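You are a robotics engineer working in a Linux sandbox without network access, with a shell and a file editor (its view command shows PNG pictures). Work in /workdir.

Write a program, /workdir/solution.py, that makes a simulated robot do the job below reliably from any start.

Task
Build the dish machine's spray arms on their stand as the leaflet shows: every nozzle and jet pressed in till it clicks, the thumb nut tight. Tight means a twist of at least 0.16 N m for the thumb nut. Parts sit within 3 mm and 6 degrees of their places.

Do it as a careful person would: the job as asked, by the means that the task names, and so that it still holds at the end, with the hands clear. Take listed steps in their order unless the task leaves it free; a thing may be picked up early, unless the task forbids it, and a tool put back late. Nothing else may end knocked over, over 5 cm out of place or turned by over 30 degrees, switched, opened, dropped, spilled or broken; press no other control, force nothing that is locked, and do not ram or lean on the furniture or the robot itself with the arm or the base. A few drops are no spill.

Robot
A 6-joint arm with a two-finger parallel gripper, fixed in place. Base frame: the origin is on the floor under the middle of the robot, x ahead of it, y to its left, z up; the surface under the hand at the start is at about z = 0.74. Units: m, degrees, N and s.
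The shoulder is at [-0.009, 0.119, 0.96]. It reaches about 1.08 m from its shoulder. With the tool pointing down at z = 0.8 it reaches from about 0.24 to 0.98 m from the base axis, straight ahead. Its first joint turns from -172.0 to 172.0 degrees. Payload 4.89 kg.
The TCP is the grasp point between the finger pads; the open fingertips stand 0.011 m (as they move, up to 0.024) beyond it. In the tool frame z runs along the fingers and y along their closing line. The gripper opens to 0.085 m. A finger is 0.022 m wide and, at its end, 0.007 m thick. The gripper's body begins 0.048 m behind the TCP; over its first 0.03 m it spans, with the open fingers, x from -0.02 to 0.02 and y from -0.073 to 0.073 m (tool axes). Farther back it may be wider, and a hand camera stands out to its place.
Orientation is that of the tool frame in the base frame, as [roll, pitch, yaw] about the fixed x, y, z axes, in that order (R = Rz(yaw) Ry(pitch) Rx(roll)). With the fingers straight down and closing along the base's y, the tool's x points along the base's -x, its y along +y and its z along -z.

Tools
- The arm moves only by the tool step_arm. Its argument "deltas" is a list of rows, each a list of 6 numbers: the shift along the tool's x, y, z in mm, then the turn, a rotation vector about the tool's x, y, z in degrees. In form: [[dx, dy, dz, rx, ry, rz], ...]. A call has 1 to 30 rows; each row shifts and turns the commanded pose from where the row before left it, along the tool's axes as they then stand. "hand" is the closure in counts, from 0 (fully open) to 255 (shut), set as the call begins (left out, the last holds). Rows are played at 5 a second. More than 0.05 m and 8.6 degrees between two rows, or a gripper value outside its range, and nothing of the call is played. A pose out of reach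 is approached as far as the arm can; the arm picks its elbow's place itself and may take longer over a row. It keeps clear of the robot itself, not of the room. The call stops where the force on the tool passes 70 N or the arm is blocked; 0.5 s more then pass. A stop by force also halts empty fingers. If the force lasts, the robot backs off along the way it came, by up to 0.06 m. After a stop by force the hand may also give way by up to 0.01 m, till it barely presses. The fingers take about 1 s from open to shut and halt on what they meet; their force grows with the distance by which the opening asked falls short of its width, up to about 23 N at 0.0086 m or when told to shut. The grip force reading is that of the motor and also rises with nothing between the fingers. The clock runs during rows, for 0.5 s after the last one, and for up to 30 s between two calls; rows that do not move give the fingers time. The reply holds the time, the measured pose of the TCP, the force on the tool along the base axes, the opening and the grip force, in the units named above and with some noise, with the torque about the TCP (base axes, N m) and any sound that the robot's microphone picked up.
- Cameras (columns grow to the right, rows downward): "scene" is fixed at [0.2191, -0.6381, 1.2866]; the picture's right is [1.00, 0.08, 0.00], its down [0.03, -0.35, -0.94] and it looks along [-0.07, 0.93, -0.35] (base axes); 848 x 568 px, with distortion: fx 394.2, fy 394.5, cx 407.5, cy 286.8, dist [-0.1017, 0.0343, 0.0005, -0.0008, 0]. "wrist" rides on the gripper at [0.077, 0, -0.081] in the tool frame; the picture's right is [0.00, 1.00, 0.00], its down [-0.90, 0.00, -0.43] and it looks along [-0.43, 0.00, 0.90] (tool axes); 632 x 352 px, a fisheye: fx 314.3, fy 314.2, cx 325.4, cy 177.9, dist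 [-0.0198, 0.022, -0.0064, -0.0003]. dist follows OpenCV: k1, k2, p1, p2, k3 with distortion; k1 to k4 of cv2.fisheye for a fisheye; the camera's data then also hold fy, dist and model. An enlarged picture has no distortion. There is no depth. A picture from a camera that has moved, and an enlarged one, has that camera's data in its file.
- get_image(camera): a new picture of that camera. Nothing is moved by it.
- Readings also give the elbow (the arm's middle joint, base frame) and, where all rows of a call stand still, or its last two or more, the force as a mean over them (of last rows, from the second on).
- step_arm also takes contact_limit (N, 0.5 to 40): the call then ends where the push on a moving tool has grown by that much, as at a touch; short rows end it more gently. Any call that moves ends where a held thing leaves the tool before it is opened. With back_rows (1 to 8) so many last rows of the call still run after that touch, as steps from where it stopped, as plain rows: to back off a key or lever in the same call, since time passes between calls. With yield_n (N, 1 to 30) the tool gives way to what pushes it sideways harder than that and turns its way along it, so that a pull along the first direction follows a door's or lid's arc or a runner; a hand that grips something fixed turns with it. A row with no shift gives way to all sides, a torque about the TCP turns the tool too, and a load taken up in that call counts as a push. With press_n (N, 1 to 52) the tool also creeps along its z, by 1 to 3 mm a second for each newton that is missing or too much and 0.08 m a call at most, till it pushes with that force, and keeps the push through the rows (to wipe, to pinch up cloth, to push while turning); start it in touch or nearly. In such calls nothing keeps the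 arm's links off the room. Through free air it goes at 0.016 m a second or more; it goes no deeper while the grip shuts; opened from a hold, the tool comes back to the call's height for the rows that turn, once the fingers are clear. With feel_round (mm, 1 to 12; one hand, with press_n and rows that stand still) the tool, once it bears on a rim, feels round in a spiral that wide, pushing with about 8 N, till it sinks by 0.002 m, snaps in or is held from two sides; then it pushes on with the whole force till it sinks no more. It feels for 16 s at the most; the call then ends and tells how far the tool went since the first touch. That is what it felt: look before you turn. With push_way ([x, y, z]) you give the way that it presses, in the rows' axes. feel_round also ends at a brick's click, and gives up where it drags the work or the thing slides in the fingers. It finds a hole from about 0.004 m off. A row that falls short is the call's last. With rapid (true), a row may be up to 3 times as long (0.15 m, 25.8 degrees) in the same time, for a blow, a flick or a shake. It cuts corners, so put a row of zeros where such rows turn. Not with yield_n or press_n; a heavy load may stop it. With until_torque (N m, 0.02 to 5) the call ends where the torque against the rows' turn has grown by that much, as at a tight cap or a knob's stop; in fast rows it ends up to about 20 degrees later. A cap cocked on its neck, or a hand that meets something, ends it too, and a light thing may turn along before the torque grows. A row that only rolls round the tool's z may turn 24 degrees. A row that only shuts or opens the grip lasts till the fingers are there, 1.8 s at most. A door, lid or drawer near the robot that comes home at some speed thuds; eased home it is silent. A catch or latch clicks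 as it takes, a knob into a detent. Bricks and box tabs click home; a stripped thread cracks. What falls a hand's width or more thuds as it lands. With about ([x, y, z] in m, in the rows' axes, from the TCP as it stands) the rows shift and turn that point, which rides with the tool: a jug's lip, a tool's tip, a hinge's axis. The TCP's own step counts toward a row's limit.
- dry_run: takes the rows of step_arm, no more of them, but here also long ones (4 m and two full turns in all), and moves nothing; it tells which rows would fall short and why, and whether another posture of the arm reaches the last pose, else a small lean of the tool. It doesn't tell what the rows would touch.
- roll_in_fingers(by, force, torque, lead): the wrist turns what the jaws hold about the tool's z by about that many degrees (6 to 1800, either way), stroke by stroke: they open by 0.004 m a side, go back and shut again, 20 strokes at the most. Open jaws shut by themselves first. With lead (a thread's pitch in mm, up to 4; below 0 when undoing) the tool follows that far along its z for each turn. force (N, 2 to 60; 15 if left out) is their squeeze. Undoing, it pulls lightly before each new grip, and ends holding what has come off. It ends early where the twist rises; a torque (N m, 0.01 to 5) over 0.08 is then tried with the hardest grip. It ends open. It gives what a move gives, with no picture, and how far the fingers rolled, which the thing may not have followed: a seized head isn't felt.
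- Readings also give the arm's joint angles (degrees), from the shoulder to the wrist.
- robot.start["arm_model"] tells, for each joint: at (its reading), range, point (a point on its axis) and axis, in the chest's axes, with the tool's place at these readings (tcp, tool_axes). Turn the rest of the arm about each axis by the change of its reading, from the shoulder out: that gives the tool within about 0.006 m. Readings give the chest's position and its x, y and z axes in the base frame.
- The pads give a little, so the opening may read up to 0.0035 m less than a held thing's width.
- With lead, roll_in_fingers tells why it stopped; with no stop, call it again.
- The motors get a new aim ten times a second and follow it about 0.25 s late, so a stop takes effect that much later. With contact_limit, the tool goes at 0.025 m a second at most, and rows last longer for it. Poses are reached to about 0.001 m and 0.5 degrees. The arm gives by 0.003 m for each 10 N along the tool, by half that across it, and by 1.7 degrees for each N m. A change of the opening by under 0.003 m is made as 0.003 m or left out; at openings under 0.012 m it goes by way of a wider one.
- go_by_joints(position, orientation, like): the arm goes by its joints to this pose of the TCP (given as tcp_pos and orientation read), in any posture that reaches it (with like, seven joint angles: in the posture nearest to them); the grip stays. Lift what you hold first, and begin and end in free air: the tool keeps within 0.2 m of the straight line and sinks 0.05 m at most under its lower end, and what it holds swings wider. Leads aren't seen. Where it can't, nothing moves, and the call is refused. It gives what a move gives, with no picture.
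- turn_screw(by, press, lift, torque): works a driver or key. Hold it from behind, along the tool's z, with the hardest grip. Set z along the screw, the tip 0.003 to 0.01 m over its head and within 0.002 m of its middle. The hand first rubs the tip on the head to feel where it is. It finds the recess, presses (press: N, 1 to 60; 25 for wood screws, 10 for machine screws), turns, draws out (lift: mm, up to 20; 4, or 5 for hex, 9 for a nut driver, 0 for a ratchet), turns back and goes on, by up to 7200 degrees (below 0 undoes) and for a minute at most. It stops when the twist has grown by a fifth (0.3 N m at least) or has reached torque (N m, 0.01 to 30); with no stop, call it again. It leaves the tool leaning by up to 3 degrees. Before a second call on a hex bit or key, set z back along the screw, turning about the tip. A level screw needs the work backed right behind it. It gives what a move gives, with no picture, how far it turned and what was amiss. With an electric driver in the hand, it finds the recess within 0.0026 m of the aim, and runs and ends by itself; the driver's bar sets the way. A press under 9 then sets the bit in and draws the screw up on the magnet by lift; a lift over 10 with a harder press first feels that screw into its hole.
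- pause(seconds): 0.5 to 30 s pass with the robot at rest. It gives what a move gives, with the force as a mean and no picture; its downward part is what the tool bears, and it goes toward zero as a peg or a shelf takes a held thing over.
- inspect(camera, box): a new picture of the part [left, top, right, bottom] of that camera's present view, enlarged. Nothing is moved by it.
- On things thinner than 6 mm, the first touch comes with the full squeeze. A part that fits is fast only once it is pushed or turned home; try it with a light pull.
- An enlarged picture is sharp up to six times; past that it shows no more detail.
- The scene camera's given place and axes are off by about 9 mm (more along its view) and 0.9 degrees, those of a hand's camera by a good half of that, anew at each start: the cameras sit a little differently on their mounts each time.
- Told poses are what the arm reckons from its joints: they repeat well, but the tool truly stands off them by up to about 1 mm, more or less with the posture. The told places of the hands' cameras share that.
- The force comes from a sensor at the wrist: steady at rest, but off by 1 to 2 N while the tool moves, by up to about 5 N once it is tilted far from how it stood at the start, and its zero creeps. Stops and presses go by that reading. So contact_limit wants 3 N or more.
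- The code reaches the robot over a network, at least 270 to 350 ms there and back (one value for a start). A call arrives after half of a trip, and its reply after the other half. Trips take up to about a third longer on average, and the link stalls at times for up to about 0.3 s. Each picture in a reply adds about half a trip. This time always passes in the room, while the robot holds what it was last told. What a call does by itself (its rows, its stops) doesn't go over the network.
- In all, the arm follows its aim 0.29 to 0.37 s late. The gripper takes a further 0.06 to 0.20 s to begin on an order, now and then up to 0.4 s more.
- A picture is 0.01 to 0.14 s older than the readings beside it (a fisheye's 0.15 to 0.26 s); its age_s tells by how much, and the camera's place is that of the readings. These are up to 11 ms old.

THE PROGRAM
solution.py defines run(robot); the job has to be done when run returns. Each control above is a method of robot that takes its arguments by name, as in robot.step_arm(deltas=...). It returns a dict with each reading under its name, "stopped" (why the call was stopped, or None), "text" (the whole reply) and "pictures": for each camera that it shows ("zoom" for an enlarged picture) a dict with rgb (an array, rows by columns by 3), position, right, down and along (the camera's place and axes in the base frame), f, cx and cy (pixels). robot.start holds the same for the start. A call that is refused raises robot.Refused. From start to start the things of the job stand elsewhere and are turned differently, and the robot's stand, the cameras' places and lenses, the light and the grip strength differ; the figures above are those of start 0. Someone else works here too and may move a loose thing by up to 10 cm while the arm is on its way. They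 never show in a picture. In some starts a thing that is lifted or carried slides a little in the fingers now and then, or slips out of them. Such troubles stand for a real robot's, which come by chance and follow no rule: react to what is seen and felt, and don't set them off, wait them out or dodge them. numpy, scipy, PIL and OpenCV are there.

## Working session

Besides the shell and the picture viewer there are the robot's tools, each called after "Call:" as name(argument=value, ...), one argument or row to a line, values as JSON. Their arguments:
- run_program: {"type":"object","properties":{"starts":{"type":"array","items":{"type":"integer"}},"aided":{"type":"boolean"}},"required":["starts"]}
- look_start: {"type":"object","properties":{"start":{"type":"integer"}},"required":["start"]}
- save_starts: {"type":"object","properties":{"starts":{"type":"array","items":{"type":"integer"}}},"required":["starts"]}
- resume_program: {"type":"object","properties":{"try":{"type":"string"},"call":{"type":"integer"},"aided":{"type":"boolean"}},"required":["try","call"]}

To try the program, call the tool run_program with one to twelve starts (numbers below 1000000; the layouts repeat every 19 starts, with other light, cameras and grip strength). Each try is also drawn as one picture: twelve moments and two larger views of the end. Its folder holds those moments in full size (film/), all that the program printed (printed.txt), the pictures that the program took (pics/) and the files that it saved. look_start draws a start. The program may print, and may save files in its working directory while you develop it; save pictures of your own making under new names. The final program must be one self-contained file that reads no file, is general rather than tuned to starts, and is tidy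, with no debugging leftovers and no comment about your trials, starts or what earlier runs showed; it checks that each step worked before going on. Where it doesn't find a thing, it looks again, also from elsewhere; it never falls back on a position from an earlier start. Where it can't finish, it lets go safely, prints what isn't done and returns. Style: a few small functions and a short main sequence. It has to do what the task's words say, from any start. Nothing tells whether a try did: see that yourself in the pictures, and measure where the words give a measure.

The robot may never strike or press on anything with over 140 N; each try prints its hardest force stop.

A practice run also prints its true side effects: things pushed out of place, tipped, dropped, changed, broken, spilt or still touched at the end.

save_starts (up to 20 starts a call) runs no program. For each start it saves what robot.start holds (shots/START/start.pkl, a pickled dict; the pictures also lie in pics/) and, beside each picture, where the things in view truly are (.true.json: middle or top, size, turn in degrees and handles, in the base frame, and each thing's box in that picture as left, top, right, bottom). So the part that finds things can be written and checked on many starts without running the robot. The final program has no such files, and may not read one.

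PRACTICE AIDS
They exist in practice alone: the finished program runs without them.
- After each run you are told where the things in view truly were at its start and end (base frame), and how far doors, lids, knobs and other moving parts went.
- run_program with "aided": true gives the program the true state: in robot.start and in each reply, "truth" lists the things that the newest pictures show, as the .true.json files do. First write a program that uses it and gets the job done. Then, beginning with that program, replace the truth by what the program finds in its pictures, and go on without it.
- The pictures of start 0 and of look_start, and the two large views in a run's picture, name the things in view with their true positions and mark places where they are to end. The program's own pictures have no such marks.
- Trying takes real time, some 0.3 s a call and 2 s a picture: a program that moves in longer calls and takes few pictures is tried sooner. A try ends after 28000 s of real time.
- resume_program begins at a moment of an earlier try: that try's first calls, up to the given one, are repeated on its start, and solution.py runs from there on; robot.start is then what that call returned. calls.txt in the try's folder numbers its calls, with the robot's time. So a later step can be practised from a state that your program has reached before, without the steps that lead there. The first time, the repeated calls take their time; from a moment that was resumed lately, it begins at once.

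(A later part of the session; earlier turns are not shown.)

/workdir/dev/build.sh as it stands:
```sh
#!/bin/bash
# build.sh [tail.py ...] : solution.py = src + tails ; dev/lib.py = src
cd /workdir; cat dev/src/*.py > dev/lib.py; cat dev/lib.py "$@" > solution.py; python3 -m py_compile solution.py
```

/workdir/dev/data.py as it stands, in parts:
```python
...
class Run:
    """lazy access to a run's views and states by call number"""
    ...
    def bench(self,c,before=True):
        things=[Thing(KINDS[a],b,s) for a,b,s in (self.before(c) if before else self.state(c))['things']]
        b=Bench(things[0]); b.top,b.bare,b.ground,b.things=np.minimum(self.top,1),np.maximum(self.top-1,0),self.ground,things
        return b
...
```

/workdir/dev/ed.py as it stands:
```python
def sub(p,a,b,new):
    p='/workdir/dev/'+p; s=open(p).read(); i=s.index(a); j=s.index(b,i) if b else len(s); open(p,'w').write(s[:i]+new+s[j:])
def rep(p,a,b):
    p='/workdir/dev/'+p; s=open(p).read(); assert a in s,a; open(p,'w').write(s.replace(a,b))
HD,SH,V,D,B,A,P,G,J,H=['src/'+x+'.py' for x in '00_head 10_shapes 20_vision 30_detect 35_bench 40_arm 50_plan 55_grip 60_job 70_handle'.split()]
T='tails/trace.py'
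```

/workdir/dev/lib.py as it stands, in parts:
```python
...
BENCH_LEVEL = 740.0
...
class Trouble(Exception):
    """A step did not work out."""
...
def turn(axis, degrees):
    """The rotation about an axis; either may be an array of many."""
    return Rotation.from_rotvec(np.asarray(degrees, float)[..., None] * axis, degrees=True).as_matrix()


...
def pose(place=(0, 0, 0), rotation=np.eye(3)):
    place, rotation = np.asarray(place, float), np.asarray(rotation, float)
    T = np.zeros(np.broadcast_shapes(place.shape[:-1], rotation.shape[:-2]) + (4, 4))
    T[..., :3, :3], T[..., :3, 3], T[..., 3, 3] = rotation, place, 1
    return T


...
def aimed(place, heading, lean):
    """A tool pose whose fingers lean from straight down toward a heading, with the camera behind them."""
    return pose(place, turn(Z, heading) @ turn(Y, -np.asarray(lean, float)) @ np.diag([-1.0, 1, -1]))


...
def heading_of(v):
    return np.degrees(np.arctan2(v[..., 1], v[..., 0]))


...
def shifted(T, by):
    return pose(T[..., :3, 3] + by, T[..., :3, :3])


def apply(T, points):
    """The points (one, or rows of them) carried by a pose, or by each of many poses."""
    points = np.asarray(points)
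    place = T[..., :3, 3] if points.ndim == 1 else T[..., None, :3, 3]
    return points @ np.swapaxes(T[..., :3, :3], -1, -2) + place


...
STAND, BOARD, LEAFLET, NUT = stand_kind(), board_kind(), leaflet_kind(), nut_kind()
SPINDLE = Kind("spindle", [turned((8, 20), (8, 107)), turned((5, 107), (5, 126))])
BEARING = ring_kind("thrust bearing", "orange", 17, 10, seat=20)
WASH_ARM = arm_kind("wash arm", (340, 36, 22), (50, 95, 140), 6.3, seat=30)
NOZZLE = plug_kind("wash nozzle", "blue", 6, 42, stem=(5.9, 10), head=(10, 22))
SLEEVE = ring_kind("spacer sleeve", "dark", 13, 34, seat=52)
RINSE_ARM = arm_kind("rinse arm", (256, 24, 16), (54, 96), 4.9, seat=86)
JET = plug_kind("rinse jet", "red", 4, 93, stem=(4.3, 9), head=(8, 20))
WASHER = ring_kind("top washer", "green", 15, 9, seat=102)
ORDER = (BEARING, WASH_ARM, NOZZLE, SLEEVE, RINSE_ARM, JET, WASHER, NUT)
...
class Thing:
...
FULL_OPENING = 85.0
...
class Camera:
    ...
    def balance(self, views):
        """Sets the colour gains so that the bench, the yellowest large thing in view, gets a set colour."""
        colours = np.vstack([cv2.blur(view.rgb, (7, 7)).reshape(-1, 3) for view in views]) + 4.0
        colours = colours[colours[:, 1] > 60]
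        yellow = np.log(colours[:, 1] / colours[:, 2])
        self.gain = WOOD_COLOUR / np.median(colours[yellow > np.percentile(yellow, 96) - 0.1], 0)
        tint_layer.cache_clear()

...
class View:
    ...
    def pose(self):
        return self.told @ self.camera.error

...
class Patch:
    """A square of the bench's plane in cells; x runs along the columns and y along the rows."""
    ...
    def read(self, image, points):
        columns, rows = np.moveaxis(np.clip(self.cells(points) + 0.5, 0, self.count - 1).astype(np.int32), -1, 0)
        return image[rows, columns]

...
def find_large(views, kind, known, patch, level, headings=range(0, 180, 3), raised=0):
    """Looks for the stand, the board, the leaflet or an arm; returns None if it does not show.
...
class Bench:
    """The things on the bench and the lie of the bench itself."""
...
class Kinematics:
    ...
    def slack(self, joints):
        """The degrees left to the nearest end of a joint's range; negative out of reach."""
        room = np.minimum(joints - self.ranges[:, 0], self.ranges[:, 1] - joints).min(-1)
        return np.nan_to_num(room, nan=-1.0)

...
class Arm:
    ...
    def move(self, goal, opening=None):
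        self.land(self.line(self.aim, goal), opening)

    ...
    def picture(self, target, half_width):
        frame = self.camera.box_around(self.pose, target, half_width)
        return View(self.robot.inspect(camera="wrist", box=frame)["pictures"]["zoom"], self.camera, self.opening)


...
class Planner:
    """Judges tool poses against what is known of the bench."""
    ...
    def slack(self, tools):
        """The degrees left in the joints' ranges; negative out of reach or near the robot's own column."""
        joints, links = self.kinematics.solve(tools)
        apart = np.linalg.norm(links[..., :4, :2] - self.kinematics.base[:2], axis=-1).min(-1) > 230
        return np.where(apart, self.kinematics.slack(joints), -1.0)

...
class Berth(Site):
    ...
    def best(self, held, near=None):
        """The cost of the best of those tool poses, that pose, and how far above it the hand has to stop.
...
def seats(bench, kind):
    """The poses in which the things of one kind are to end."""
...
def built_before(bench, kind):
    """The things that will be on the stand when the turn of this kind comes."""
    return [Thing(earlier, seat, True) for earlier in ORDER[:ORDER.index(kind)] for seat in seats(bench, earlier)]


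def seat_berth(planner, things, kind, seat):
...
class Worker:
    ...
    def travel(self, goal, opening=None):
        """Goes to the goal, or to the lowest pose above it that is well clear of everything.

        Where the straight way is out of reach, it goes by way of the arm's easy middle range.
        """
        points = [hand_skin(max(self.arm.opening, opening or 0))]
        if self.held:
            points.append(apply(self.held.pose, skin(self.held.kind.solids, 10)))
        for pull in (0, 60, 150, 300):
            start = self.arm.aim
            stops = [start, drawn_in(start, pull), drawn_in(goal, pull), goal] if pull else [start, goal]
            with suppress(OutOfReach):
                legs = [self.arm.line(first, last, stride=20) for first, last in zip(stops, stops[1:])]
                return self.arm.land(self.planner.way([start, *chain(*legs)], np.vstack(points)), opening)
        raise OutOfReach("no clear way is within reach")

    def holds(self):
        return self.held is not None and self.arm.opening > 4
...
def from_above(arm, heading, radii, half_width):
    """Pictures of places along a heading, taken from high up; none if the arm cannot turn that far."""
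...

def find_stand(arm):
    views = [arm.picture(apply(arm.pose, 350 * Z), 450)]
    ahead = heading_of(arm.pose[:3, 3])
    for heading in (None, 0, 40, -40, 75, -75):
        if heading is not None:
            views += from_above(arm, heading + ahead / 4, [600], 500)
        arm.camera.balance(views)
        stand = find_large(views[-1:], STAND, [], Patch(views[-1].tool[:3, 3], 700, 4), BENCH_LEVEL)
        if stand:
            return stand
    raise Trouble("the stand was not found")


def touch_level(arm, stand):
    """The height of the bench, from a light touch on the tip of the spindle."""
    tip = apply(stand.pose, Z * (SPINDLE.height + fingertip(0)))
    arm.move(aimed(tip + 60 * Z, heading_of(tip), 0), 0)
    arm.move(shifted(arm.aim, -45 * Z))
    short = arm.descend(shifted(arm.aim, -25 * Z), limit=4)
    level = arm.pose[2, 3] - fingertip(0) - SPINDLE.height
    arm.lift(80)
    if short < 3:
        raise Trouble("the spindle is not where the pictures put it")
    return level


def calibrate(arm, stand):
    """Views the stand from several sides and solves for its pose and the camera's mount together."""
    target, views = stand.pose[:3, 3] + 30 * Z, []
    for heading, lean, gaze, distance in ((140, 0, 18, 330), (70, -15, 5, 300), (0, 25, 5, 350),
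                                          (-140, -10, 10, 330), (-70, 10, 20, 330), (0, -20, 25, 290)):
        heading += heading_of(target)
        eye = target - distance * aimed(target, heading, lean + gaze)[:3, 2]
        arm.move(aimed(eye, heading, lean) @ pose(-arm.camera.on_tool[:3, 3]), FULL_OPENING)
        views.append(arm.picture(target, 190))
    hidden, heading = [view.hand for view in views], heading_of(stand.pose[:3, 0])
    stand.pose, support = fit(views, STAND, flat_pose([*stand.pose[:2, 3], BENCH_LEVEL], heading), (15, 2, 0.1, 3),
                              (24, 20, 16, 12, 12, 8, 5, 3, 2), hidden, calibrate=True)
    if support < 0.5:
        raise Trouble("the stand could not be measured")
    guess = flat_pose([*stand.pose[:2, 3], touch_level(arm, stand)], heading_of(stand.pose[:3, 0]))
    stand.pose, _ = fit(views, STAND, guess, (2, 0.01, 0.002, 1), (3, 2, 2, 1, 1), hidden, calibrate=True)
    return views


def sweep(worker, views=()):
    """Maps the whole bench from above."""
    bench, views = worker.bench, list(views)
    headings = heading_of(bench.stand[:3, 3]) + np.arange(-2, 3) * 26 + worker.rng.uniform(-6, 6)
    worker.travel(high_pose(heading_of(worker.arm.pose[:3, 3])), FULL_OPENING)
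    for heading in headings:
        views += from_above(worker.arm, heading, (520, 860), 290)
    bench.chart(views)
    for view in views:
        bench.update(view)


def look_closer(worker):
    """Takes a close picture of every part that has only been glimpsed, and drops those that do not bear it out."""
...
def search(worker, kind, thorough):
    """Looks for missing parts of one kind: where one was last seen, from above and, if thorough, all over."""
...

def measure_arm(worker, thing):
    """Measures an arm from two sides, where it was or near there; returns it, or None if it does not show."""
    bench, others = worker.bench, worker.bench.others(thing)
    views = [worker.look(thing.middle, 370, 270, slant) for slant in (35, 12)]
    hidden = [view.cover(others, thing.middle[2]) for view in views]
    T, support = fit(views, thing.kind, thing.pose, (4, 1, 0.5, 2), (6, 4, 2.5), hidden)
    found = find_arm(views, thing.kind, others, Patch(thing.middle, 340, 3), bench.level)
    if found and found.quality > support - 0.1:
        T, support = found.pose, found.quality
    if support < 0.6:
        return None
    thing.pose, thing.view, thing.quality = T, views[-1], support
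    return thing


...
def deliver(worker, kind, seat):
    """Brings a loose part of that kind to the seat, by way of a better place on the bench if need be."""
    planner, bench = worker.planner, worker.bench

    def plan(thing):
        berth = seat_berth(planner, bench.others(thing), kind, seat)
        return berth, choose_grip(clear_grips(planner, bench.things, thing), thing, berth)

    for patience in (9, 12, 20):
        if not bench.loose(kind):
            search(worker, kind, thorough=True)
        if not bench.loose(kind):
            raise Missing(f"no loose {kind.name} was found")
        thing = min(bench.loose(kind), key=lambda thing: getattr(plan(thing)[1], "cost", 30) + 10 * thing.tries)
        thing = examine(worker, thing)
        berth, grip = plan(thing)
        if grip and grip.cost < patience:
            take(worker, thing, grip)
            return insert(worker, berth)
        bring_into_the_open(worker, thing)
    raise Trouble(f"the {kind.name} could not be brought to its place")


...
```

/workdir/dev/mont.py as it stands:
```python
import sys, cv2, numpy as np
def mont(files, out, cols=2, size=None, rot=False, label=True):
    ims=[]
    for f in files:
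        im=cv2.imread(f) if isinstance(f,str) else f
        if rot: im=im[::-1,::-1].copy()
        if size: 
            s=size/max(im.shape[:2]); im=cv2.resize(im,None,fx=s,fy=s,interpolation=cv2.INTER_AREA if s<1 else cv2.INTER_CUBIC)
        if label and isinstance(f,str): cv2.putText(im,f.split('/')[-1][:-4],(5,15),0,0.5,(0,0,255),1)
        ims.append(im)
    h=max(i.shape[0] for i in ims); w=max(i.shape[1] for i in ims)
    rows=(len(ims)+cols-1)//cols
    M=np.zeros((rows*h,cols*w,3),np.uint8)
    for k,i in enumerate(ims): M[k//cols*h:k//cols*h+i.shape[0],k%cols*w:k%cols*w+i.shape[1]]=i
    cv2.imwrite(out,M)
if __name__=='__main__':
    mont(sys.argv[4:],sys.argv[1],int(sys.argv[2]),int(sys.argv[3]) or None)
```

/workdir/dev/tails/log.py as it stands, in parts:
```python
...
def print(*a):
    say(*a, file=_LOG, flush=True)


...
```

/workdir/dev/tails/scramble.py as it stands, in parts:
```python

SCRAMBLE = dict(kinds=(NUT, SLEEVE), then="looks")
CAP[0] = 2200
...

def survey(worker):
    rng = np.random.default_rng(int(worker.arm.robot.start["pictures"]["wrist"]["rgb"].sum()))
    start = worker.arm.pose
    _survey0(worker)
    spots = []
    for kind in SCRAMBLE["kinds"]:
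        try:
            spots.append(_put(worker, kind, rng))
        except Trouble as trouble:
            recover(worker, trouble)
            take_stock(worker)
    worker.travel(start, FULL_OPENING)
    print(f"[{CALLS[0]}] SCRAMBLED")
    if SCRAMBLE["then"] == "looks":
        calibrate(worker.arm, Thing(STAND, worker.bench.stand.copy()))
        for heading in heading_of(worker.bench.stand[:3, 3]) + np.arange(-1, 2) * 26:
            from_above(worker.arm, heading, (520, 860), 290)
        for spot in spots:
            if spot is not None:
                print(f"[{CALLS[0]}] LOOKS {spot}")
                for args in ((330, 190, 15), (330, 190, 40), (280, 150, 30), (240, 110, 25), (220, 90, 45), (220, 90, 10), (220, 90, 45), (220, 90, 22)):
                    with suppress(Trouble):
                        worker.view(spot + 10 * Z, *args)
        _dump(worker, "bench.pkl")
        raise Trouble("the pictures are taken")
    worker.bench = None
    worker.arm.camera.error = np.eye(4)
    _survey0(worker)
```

View /workdir/runs/035_start68/film.png

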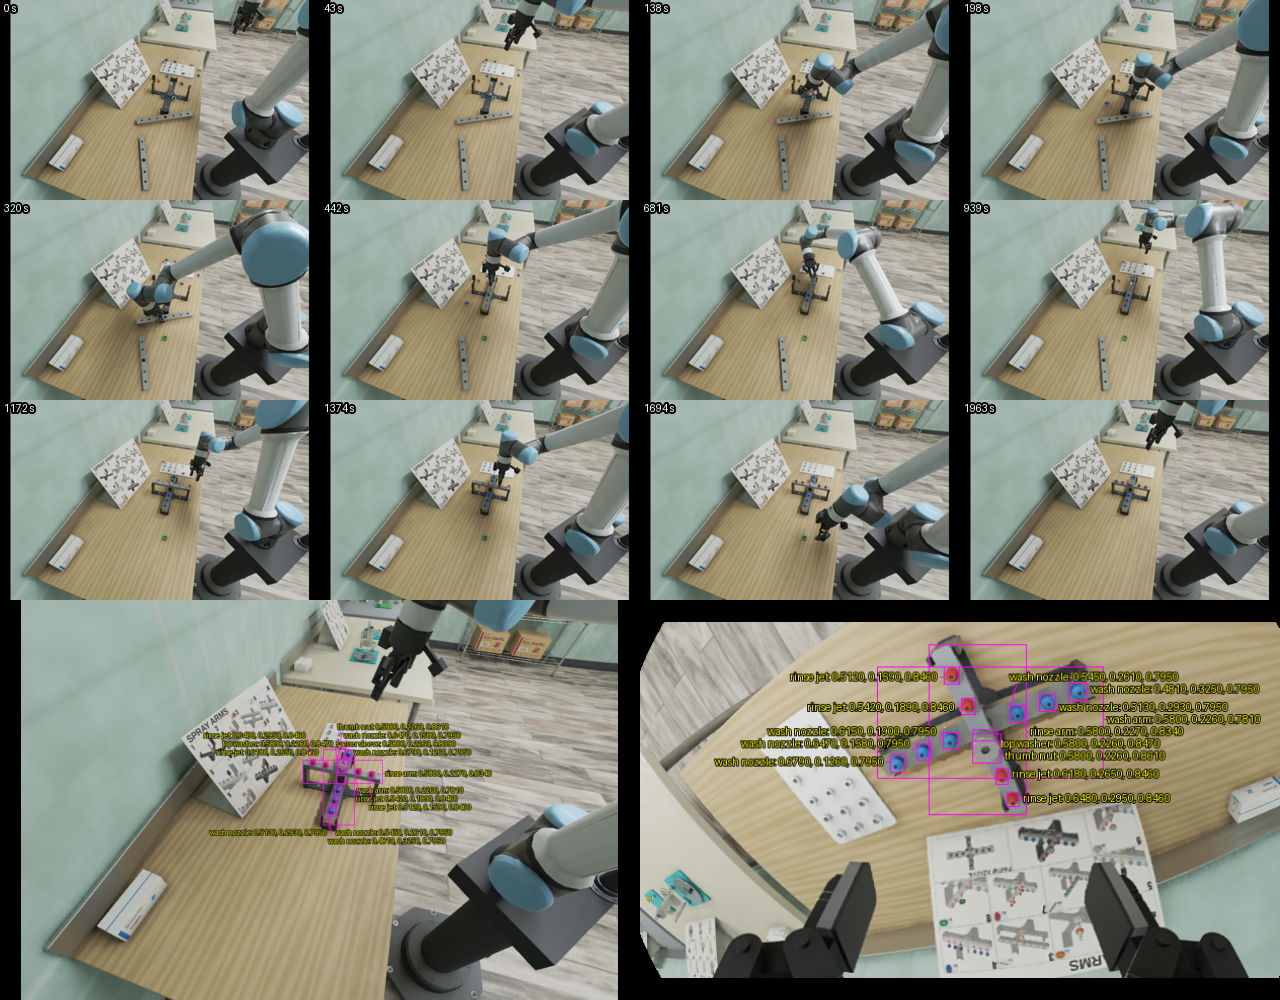

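```bash
cd /workdir && sed -n 66,84p runs/035_start72/trace.txt | cut -c1-200; grep -n "^22[0-7] " runs/035_start72/calls.txt | cut -c1-200; echo; sed -n 98,126p runs/035_start78/trace.txt | cut -c1-200; grep -h -A1 "roll_in" runs/035_start7[0-3]/trace.txt | cut -c1-330
```

```text
[213] height_over_seat -> wash nozzle 10.0
[216]   push 20 {} moved [ 0.   0.  -3.6] z 832.5 F [-1.7 -0.6 20.2] 
[217] press_home -> ['snap']
[217] install -> DONE wash nozzle t 595 cpu 101
[221] examine -> wash nozzle [897.8 203.9 751.6] tilt 91 q0.92
[221] take lean 23U cost 8.1 room 10 cover 10.5
[223] measure_again -> wash nozzle [897.5 203.7 751.3] tilt 91 q0.92
Setback: no clear way is within reach.
[227] height_over_seat -> wash nozzle None
[231] examine -> wash nozzle [897.5 203.8 751.8] tilt 91 q0.98
[231] take lean 24U cost 8.0 room 10 cover 10.5
[233] measure_again -> wash nozzle [897.4 203.9 751.1] tilt 91 q0.98
[239] measure_in_hand -> mid [-5.4  0.  20.4] slant 67.3 skew -0.1 q0.98 w19.9
[239] hole_shift -> [-0.6  0.2  0. ]
[243] sink -> left 2.7 at [424.5 404.8] track [0.3 0.1]
[243] work_in -> True lean 67T off [0.3 0.1 2.7] enough 6.2 F [ 1.4  1.  -0.3]
[247] height_over_seat -> wash nozzle 5.7
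[250]   push 20 {} moved [-0.9  0.5 -3.4] z 832.6 F [-3.3 -2.3 19. ] 
[251] press_home -> ['snap']
220:220 609.4 s step_arm
221:221 609.8 s inspect
222:222 614.2 s step_arm
223:223 614.5 s inspect
224:224 620.1 s step_arm
225:225 620.5 s inspect
226:226 624.8 s step_arm
227:227 625.2 s inspect

[296] measure_in_hand -> mid [-2.4  0.9 23.1] slant 134.2 skew 0.8 q1.00 w20.0
[300] lay_down -> [ 636.7 -101.4  750.7]
[304] examine -> wash nozzle [635.3 -97.5 751.5] tilt 91 q0.98
[304] take lean 31U cost 3.7 room 10 cover 9.0
[306] measure_again -> wash nozzle [635.2 -97.5 751.5] tilt 91 q0.98
[312] measure_in_hand -> mid [-3.5  0.8 21.6] slant 60.0 skew -0.4 q0.97 w20.0
[312] hole_shift -> [ 0.4 -1.2  0. ]
[315] sink -> left 7.0 at [611.9 110.1] track [-0.1  0.2]
[318] sink -> left 6.9 at [612. 109.] track [-0.5 -0.2]
[321] sink -> left 6.5 at [613.  109.7] track [-0.  -0.2]
[324] sink -> left 6.6 at [612.8 111.3] track [0.3 0.4]
[327] sink -> left 6.8 at [610.5 109.4] track [-0.3 -0.3]
[330] sink -> left 6.9 at [611.  110.4] track [-0.  -0.3]
[333] sink -> left 6.8 at [611.7 111.6] track [-0.1  0.4]
[336] sink -> left 6.3 at [612.9 108.5] track [-0.1  0.1]
[339] sink -> left 6.5 at [614.1 109.6] track [ 0.3 -0.8]
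[342] sink -> left 6.7 at [611.2 109.4] track [0.2 1. ]
[345] sink -> left 6.5 at [613.3 110.6] track [-0.2 -0.1]
[348] sink -> left 6.6 at [611.4 108.3] track [0.1 0.1]
[349] work_in -> False lean 60T off [-1.8  1.5  8.4] enough 5.9 F [-1.1  2.5 -1.3]
[352] measure_in_hand -> mid [-3.   0.8 23.5] slant 43.6 skew -0.5 q0.94 w20.0
[354] measure_in_hand -> mid [-3.1  0.8 23.7] slant 43.6 skew -0.5 q0.89 w20.0
[354] hole_shift -> [ 0.5 -0.3  0. ]
[358] sink -> left 2.2 at [611.3 113.7] track [-0.1 -0. ]
[358] work_in -> True lean 44T off [-0.1 -0.   2.2] enough 6.2 F [-0.7  2.5 -0.9]
[362] height_over_seat -> wash nozzle 6.0
[365]   push 20 {} moved [-0.3 -0.1 -3.2] z 832.3 F [-4.9 -0.2 20.3] 
[366] press_home -> ['snap']
[366] install -> DONE wash nozzle t 941 cpu 131
  [552] roll_in_fingers n0 {'by': 1800, 'force': 15, 'torque': 0.3, 'lead': 1.5} pos [473.8 190.7 877.7] F [ 0.8 -0.6  0.5] T [0.09, 0.1, 0.03] w 50.8 stop the twist at the wrist rose to the torque asked for
[555] height_over_seat -> thumb nut 0.5
--
  [538] roll_in_fingers n0 {'by': 1800, 'force': 15, 'torque': 0.3, 'lead': 1.5} pos [544.  403.3 880. ] F [-0.1  0.   0. ] T [0.01, -0.02, -0.01] w 49.7 stop the twist at the wrist rose to the torque asked for
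[541] height_over_seat -> thumb nut 0.4
--
  [511] roll_in_fingers n0 {'by': 1800, 'force': 15, 'torque': 0.3, 'lead': 1.5} pos [509.3 297.3 879.3] F [-1.2  0.1  1.9] T [0.03, -0.17, 0.0] w 50.0 stop the twist at the wrist rose to the torque asked for
[514] height_over_seat -> thumb nut 0.6
--
  [497] roll_in_fingers n0 {'by': 1800, 'force': 15, 'torque': 0.3, 'lead': 1.5} pos [438.4 297.4 876.9] F [-1.6 -0.3 -1. ] T [0.02, -0.23, 0.02] w 50.8 stop the twist at the wrist rose to the torque asked for
[500] height_over_seat -> thumb nut 0.4
```

```bash
cd /workdir/dev && python3 - <<'EOF'
from ed import *
rep(H,'''        if grip and grip.cost < patience:
''','''        if grip and grip.cost < patience and thing.tries % 3:
''')
rep(H,'''"""Brings a loose part of that kind to the seat, by way of a better place on the bench if need be."""''','''"""Brings a loose part to the seat, by way of a better place if its grip is poor or has failed twice."""''')
EOF
./build.sh
cat > t_reach.py <<'EOF'
from data import *
r=Run('035_start76'); b0=r.bench(90)
s0=b0.stand[:3,3].copy()
fixed=[t for t in b0.things if t.kind in (STAND,SPINDLE,LEAFLET)]
def held(kind,slant,mid):
    return pose(mid,turn(Y,-slant)@np.diag([-1.,1,-1]))@pose(-kind.middle)
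H={BEARING:(30,(0,0,20)),WASH_ARM:(30,(0,0,15)),NOZZLE:(60,(-3,0,20)),SLEEVE:(30,(0,0,23)),RINSE_ARM:(30,(0,0,15)),JET:(62,(-3,0,21)),WASHER:(30,(0,0,20)),NUT:(0,(0,0,15))}
for u in (420,470,520,670,720,770):
  for v in (-250,-100,0,100,250,300,350):
    place=np.array([(u+v)/2**.5,(u-v)/2**.5,s0[2]])
    things=[Thing(t.kind,shifted(t.pose,place-s0)) for t in fixed]
    b=Bench(things[0]); b.things=things; b.ground=b0.ground
    pl=Planner(r.kin,b); out=[]
    target=place+30*Z; cal=[]
    for heading, lean, gaze, distance in ((140, 0, 18, 330), (70, -15, 5, 300), (0, 25, 5, 350),(-140, -10, 10, 330), (-70, 10, 20, 330), (0, -20, 25, 290)):
        heading += heading_of(target)
        eye = target - distance * aimed(target, heading, lean + gaze)[:3, 2]
        cal.append(pl.slack(aimed(eye, heading, lean) @ pose(-r.cam.on_tool[:3, 3])))
    for kind in ORDER:
        done=built_before(b,kind); cs=[]
        for seat in seats(b,kind):
            T=held(kind,*H[kind])
            cs.append(seat_berth(pl,things+done,kind,seat).best(T)[0]); done.append(Thing(kind,seat,True))
        out.append(f'{max(cs):.0f}')
    print(u,v,'cal',np.round(cal),out,flush=True)
EOF
timeout 570 python3 t_reach.py
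```

```text
420 -250 cal [24. 34. -1. 40. 38. 50.] ['inf', 'inf', '4', '0', 'inf', '4', '3', '0']
420 -100 cal [21. 51. -1. -1. 39. 54.] ['inf', 'inf', '4', '0', 'inf', '4', '3', '0']
420 0 cal [19. 49. -1. -1. 36. 51.] ['inf', 'inf', '4', '0', 'inf', '4', '3', '0']
420 100 cal [18. 49. -1. -1. 36. 51.] ['inf', 'inf', '4', '0', 'inf', '4', '3', '0']
420 250 cal [17. 51. -1. 36. 41. 58.] ['inf', 'inf', '4', '0', 'inf', '4', '3', '0']
420 300 cal [18. 51. -1. 39. 44. 61.] ['inf', 'inf', '5', '0', 'inf', '4', '3', '0']
420 350 cal [18. 51. -1. 43. 47. 61.] ['inf', 'inf', '6', '0', 'inf', '4', '3', '0']
470 -250 cal [25. 37. 33. 45. 41. 52.] ['inf', 'inf', '4', '0', 'inf', '4', '3', '0']
470 -100 cal [23. 52. -1. 38. 44. 61.] ['inf', 'inf', '4', '0', 'inf', '4', '3', '0']
470 0 cal [21. 52. -1. 36. 42. 58.] ['inf', 'inf', '4', '0', 'inf', '4', '3', '0']
470 100 cal [20. 52. -1. 36. 41. 58.] ['inf', 'inf', '4', '0', 'inf', '4', '3', '0']
470 250 cal [19. 51. -1. 41. 46. 61.] ['inf', 'inf', '4', '0', 'inf', '4', '3', '0']
470 300 cal [20. 51. -1. 44. 49. 61.] ['inf', 'inf', '5', '0', 'inf', '4', '3', '0']
470 350 cal [20. 51. 34. 48. 53. 61.] ['inf', 'inf', '6', '0', 'inf', '4', '3', '0']
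520 -250 cal [26. 40. 38. 51. 44. 54.] ['inf', 'inf', '4', '0', 'inf', '4', '3', '0']
520 -100 cal [24. 52. -1. 43. 51. 62.] ['inf', 'inf', '4', '0', 'inf', '4', '3', '0']
520 0 cal [22. 52. -1. 41. 48. 62.] ['inf', 'inf', '4', '0', 'inf', '4', '3', '0']
520 100 cal [21. 52. -1. 41. 48. 62.] ['inf', 'inf', '4', '0', 'inf', '4', '3', '0']
520 250 cal [21. 51. 33. 47. 53. 61.] ['inf', 'inf', '4', '0', 'inf', '4', '3', '0']
520 300 cal [21. 51. 36. 50. 56. 61.] ['inf', 'inf', '5', '0', 'inf', '4', '3', '0']
520 350 cal [21. 51. 39. 53. 56. 61.] ['inf', 'inf', '5', '0', 'inf', '4', '3', '0']
670 -250 cal [27. 45. 56. 48. 50. 38.] ['inf', 'inf', '6', '0', 'inf', '5', '3', '0']
670 -100 cal [26. 52. 49. 50. 55. 51.] ['inf', 'inf', '4', '0', 'inf', '4', '3', '0']
670 0 cal [25. 51. 47. 51. 56. 54.] ['inf', 'inf', '4', '0', 'inf', '4', '3', '0']
670 100 cal [25. 51. 47. 52. 56. 54.] ['inf', 'inf', '4', '0', 'inf', '4', '3', '0']
670 250 cal [24. 51. 51. 52. 56. 47.] ['inf', 'inf', '6', '0', 'inf', '4', '3', '0']
670 300 cal [24. 50. 54. 52. 56. 42.] ['inf', 'inf', '5', '0', 'inf', '5', '3', '0']
670 350 cal [24. 45. 57. 52. 56. 36.] ['inf', 'inf', '5', '0', 'inf', '4', '3', '0']
720 -250 cal [28. 31. 62. 48. 51. 21.] ['inf', 'inf', '7', '0', 'inf', '7', '5', '0']
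720 -100 cal [27. 45. 56. 49. 55. 38.] ['inf', 'inf', '6', '0', 'inf', '5', '3', '0']
720 0 cal [26. 49. 54. 50. 56. 42.] ['inf', 'inf', '4', '0', 'inf', '5', '3', '0']
720 100 cal [26. 49. 54. 50. 56. 41.] ['inf', 'inf', '4', '0', 'inf', '5', '3', '0']
720 250 cal [25. 42. 59. 51. 56. 32.] ['inf', 'inf', '6', '0', 'inf', '6', '3', '0']
720 300 cal [25. 37. 60. 50. 56. 26.] ['inf', 'inf', '6', '0', 'inf', '5', '3', '0']
720 350 cal [25. 32. 60. 50. 56. 18.] ['inf', 'inf', '5', '0', 'inf', '5', '3', '0']
770 -250 cal [28. 12. 62. 47. 48. -1.] ['inf', 'inf', '7', '0', 'inf', '7', '6', '0']
770 -100 cal [27. 31. 61. 48. 56. 20.] ['inf', 'inf', '5', '0', 'inf', '7', '7', '0']
770 0 cal [27. 35. 61. 49. 56. 25.] ['inf', 'inf', '6', '0', 'inf', '6', '5', '0']
770 100 cal [26. 35. 61. 49. 56. 25.] ['inf', 'inf', '6', '0', 'inf', '6', '5', '0']
770 250 cal [26. 27. 61. 49. 56. 11.] ['inf', 'inf', '6', '0', 'inf', '6', '3', '0']
770 300 cal [26. 21. 61. 49. 52. -1.] ['inf', 'inf', '6', '0', 'inf', '6', '3', '0']
770 350 cal [26. 12. 61. 49. 48. -1.] ['inf', 'inf', '6', '0', 'inf', '5', '3', '0']
```

```bash
cd /workdir/dev && python3 - <<'EOF'
from ed import *
sub(J,'def find_stand(','def touch_level(','''def stand_sightings(arm):
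    """Where the stand seems to be, going by a picture from where the hand is and then by more from elsewhere."""
    views = [arm.picture(apply(arm.pose, 350 * Z), 450)]
    ahead = heading_of(arm.pose[:3, 3])
    for heading in (None, 0, 40, -40, 75, -75):
        if heading is not None:
            views += from_above(arm, heading + ahead / 4, [600], 500)
        arm.camera.balance(views)
        arm.camera.error = np.eye(4)
        stand = find_large(views[-1:], STAND, [], Patch(views[-1].tool[:3, 3], 700, 4), BENCH_LEVEL)
        if stand:
            yield stand


''')
rep(J,'''        arm.move(aimed(eye, heading, lean) @ pose(-arm.camera.on_tool[:3, 3]), FULL_OPENING)
        views.append(arm.picture(target, 190))
''','''        with suppress(OutOfReach):
            arm.move(aimed(eye, heading, lean) @ pose(-arm.camera.on_tool[:3, 3]), FULL_OPENING)
            views.append(arm.picture(target, 190))
    if len(views) < 3:
        raise Trouble("the stand is out of reach")
''')
sub(J,'def survey(','def measure_arm(','''def find_stand(arm):
    """The stand, borne out by close views and a touch, and those views."""
    for stand in stand_sightings(arm):
        with suppress(Trouble):
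            return stand, calibrate(arm, stand)
    raise Trouble("the stand was not found")


def survey(worker):
    """Finds the stand, calibrates the camera on it, maps the bench and finds the parts."""
    stand, views = find_stand(worker.arm)
    worker.bench = Bench(stand)
    worker.planner = Planner(worker.arm.kinematics, worker.bench)
    sweep(worker, views)
    look_closer(worker)
    for kind in ORDER:
        search(worker, kind, thorough=True)


''')
# move find_stand next to calibrate
p='/workdir/dev/'+J; s=open(p).read()
i=s.index('def find_stand('); j=s.index('def survey('); blk=s[i:j]; s=s[:i]+s[j:]
k=s.index('def sweep('); s=s[:k]+blk+s[k:]; open(p,'w').write(s)
rep('tails/scramble.py','SCRAMBLE = dict(kinds=(NUT, SLEEVE), then="looks")','SCRAMBLE = dict(kinds=(NUT, SLEEVE, BEARING, WASHER, NOZZLE, JET), then="job")')
EOF
./build.sh dev/tails/log.py dev/tails/trace.py dev/tails/scramble.py
```

```text
(no output)
```

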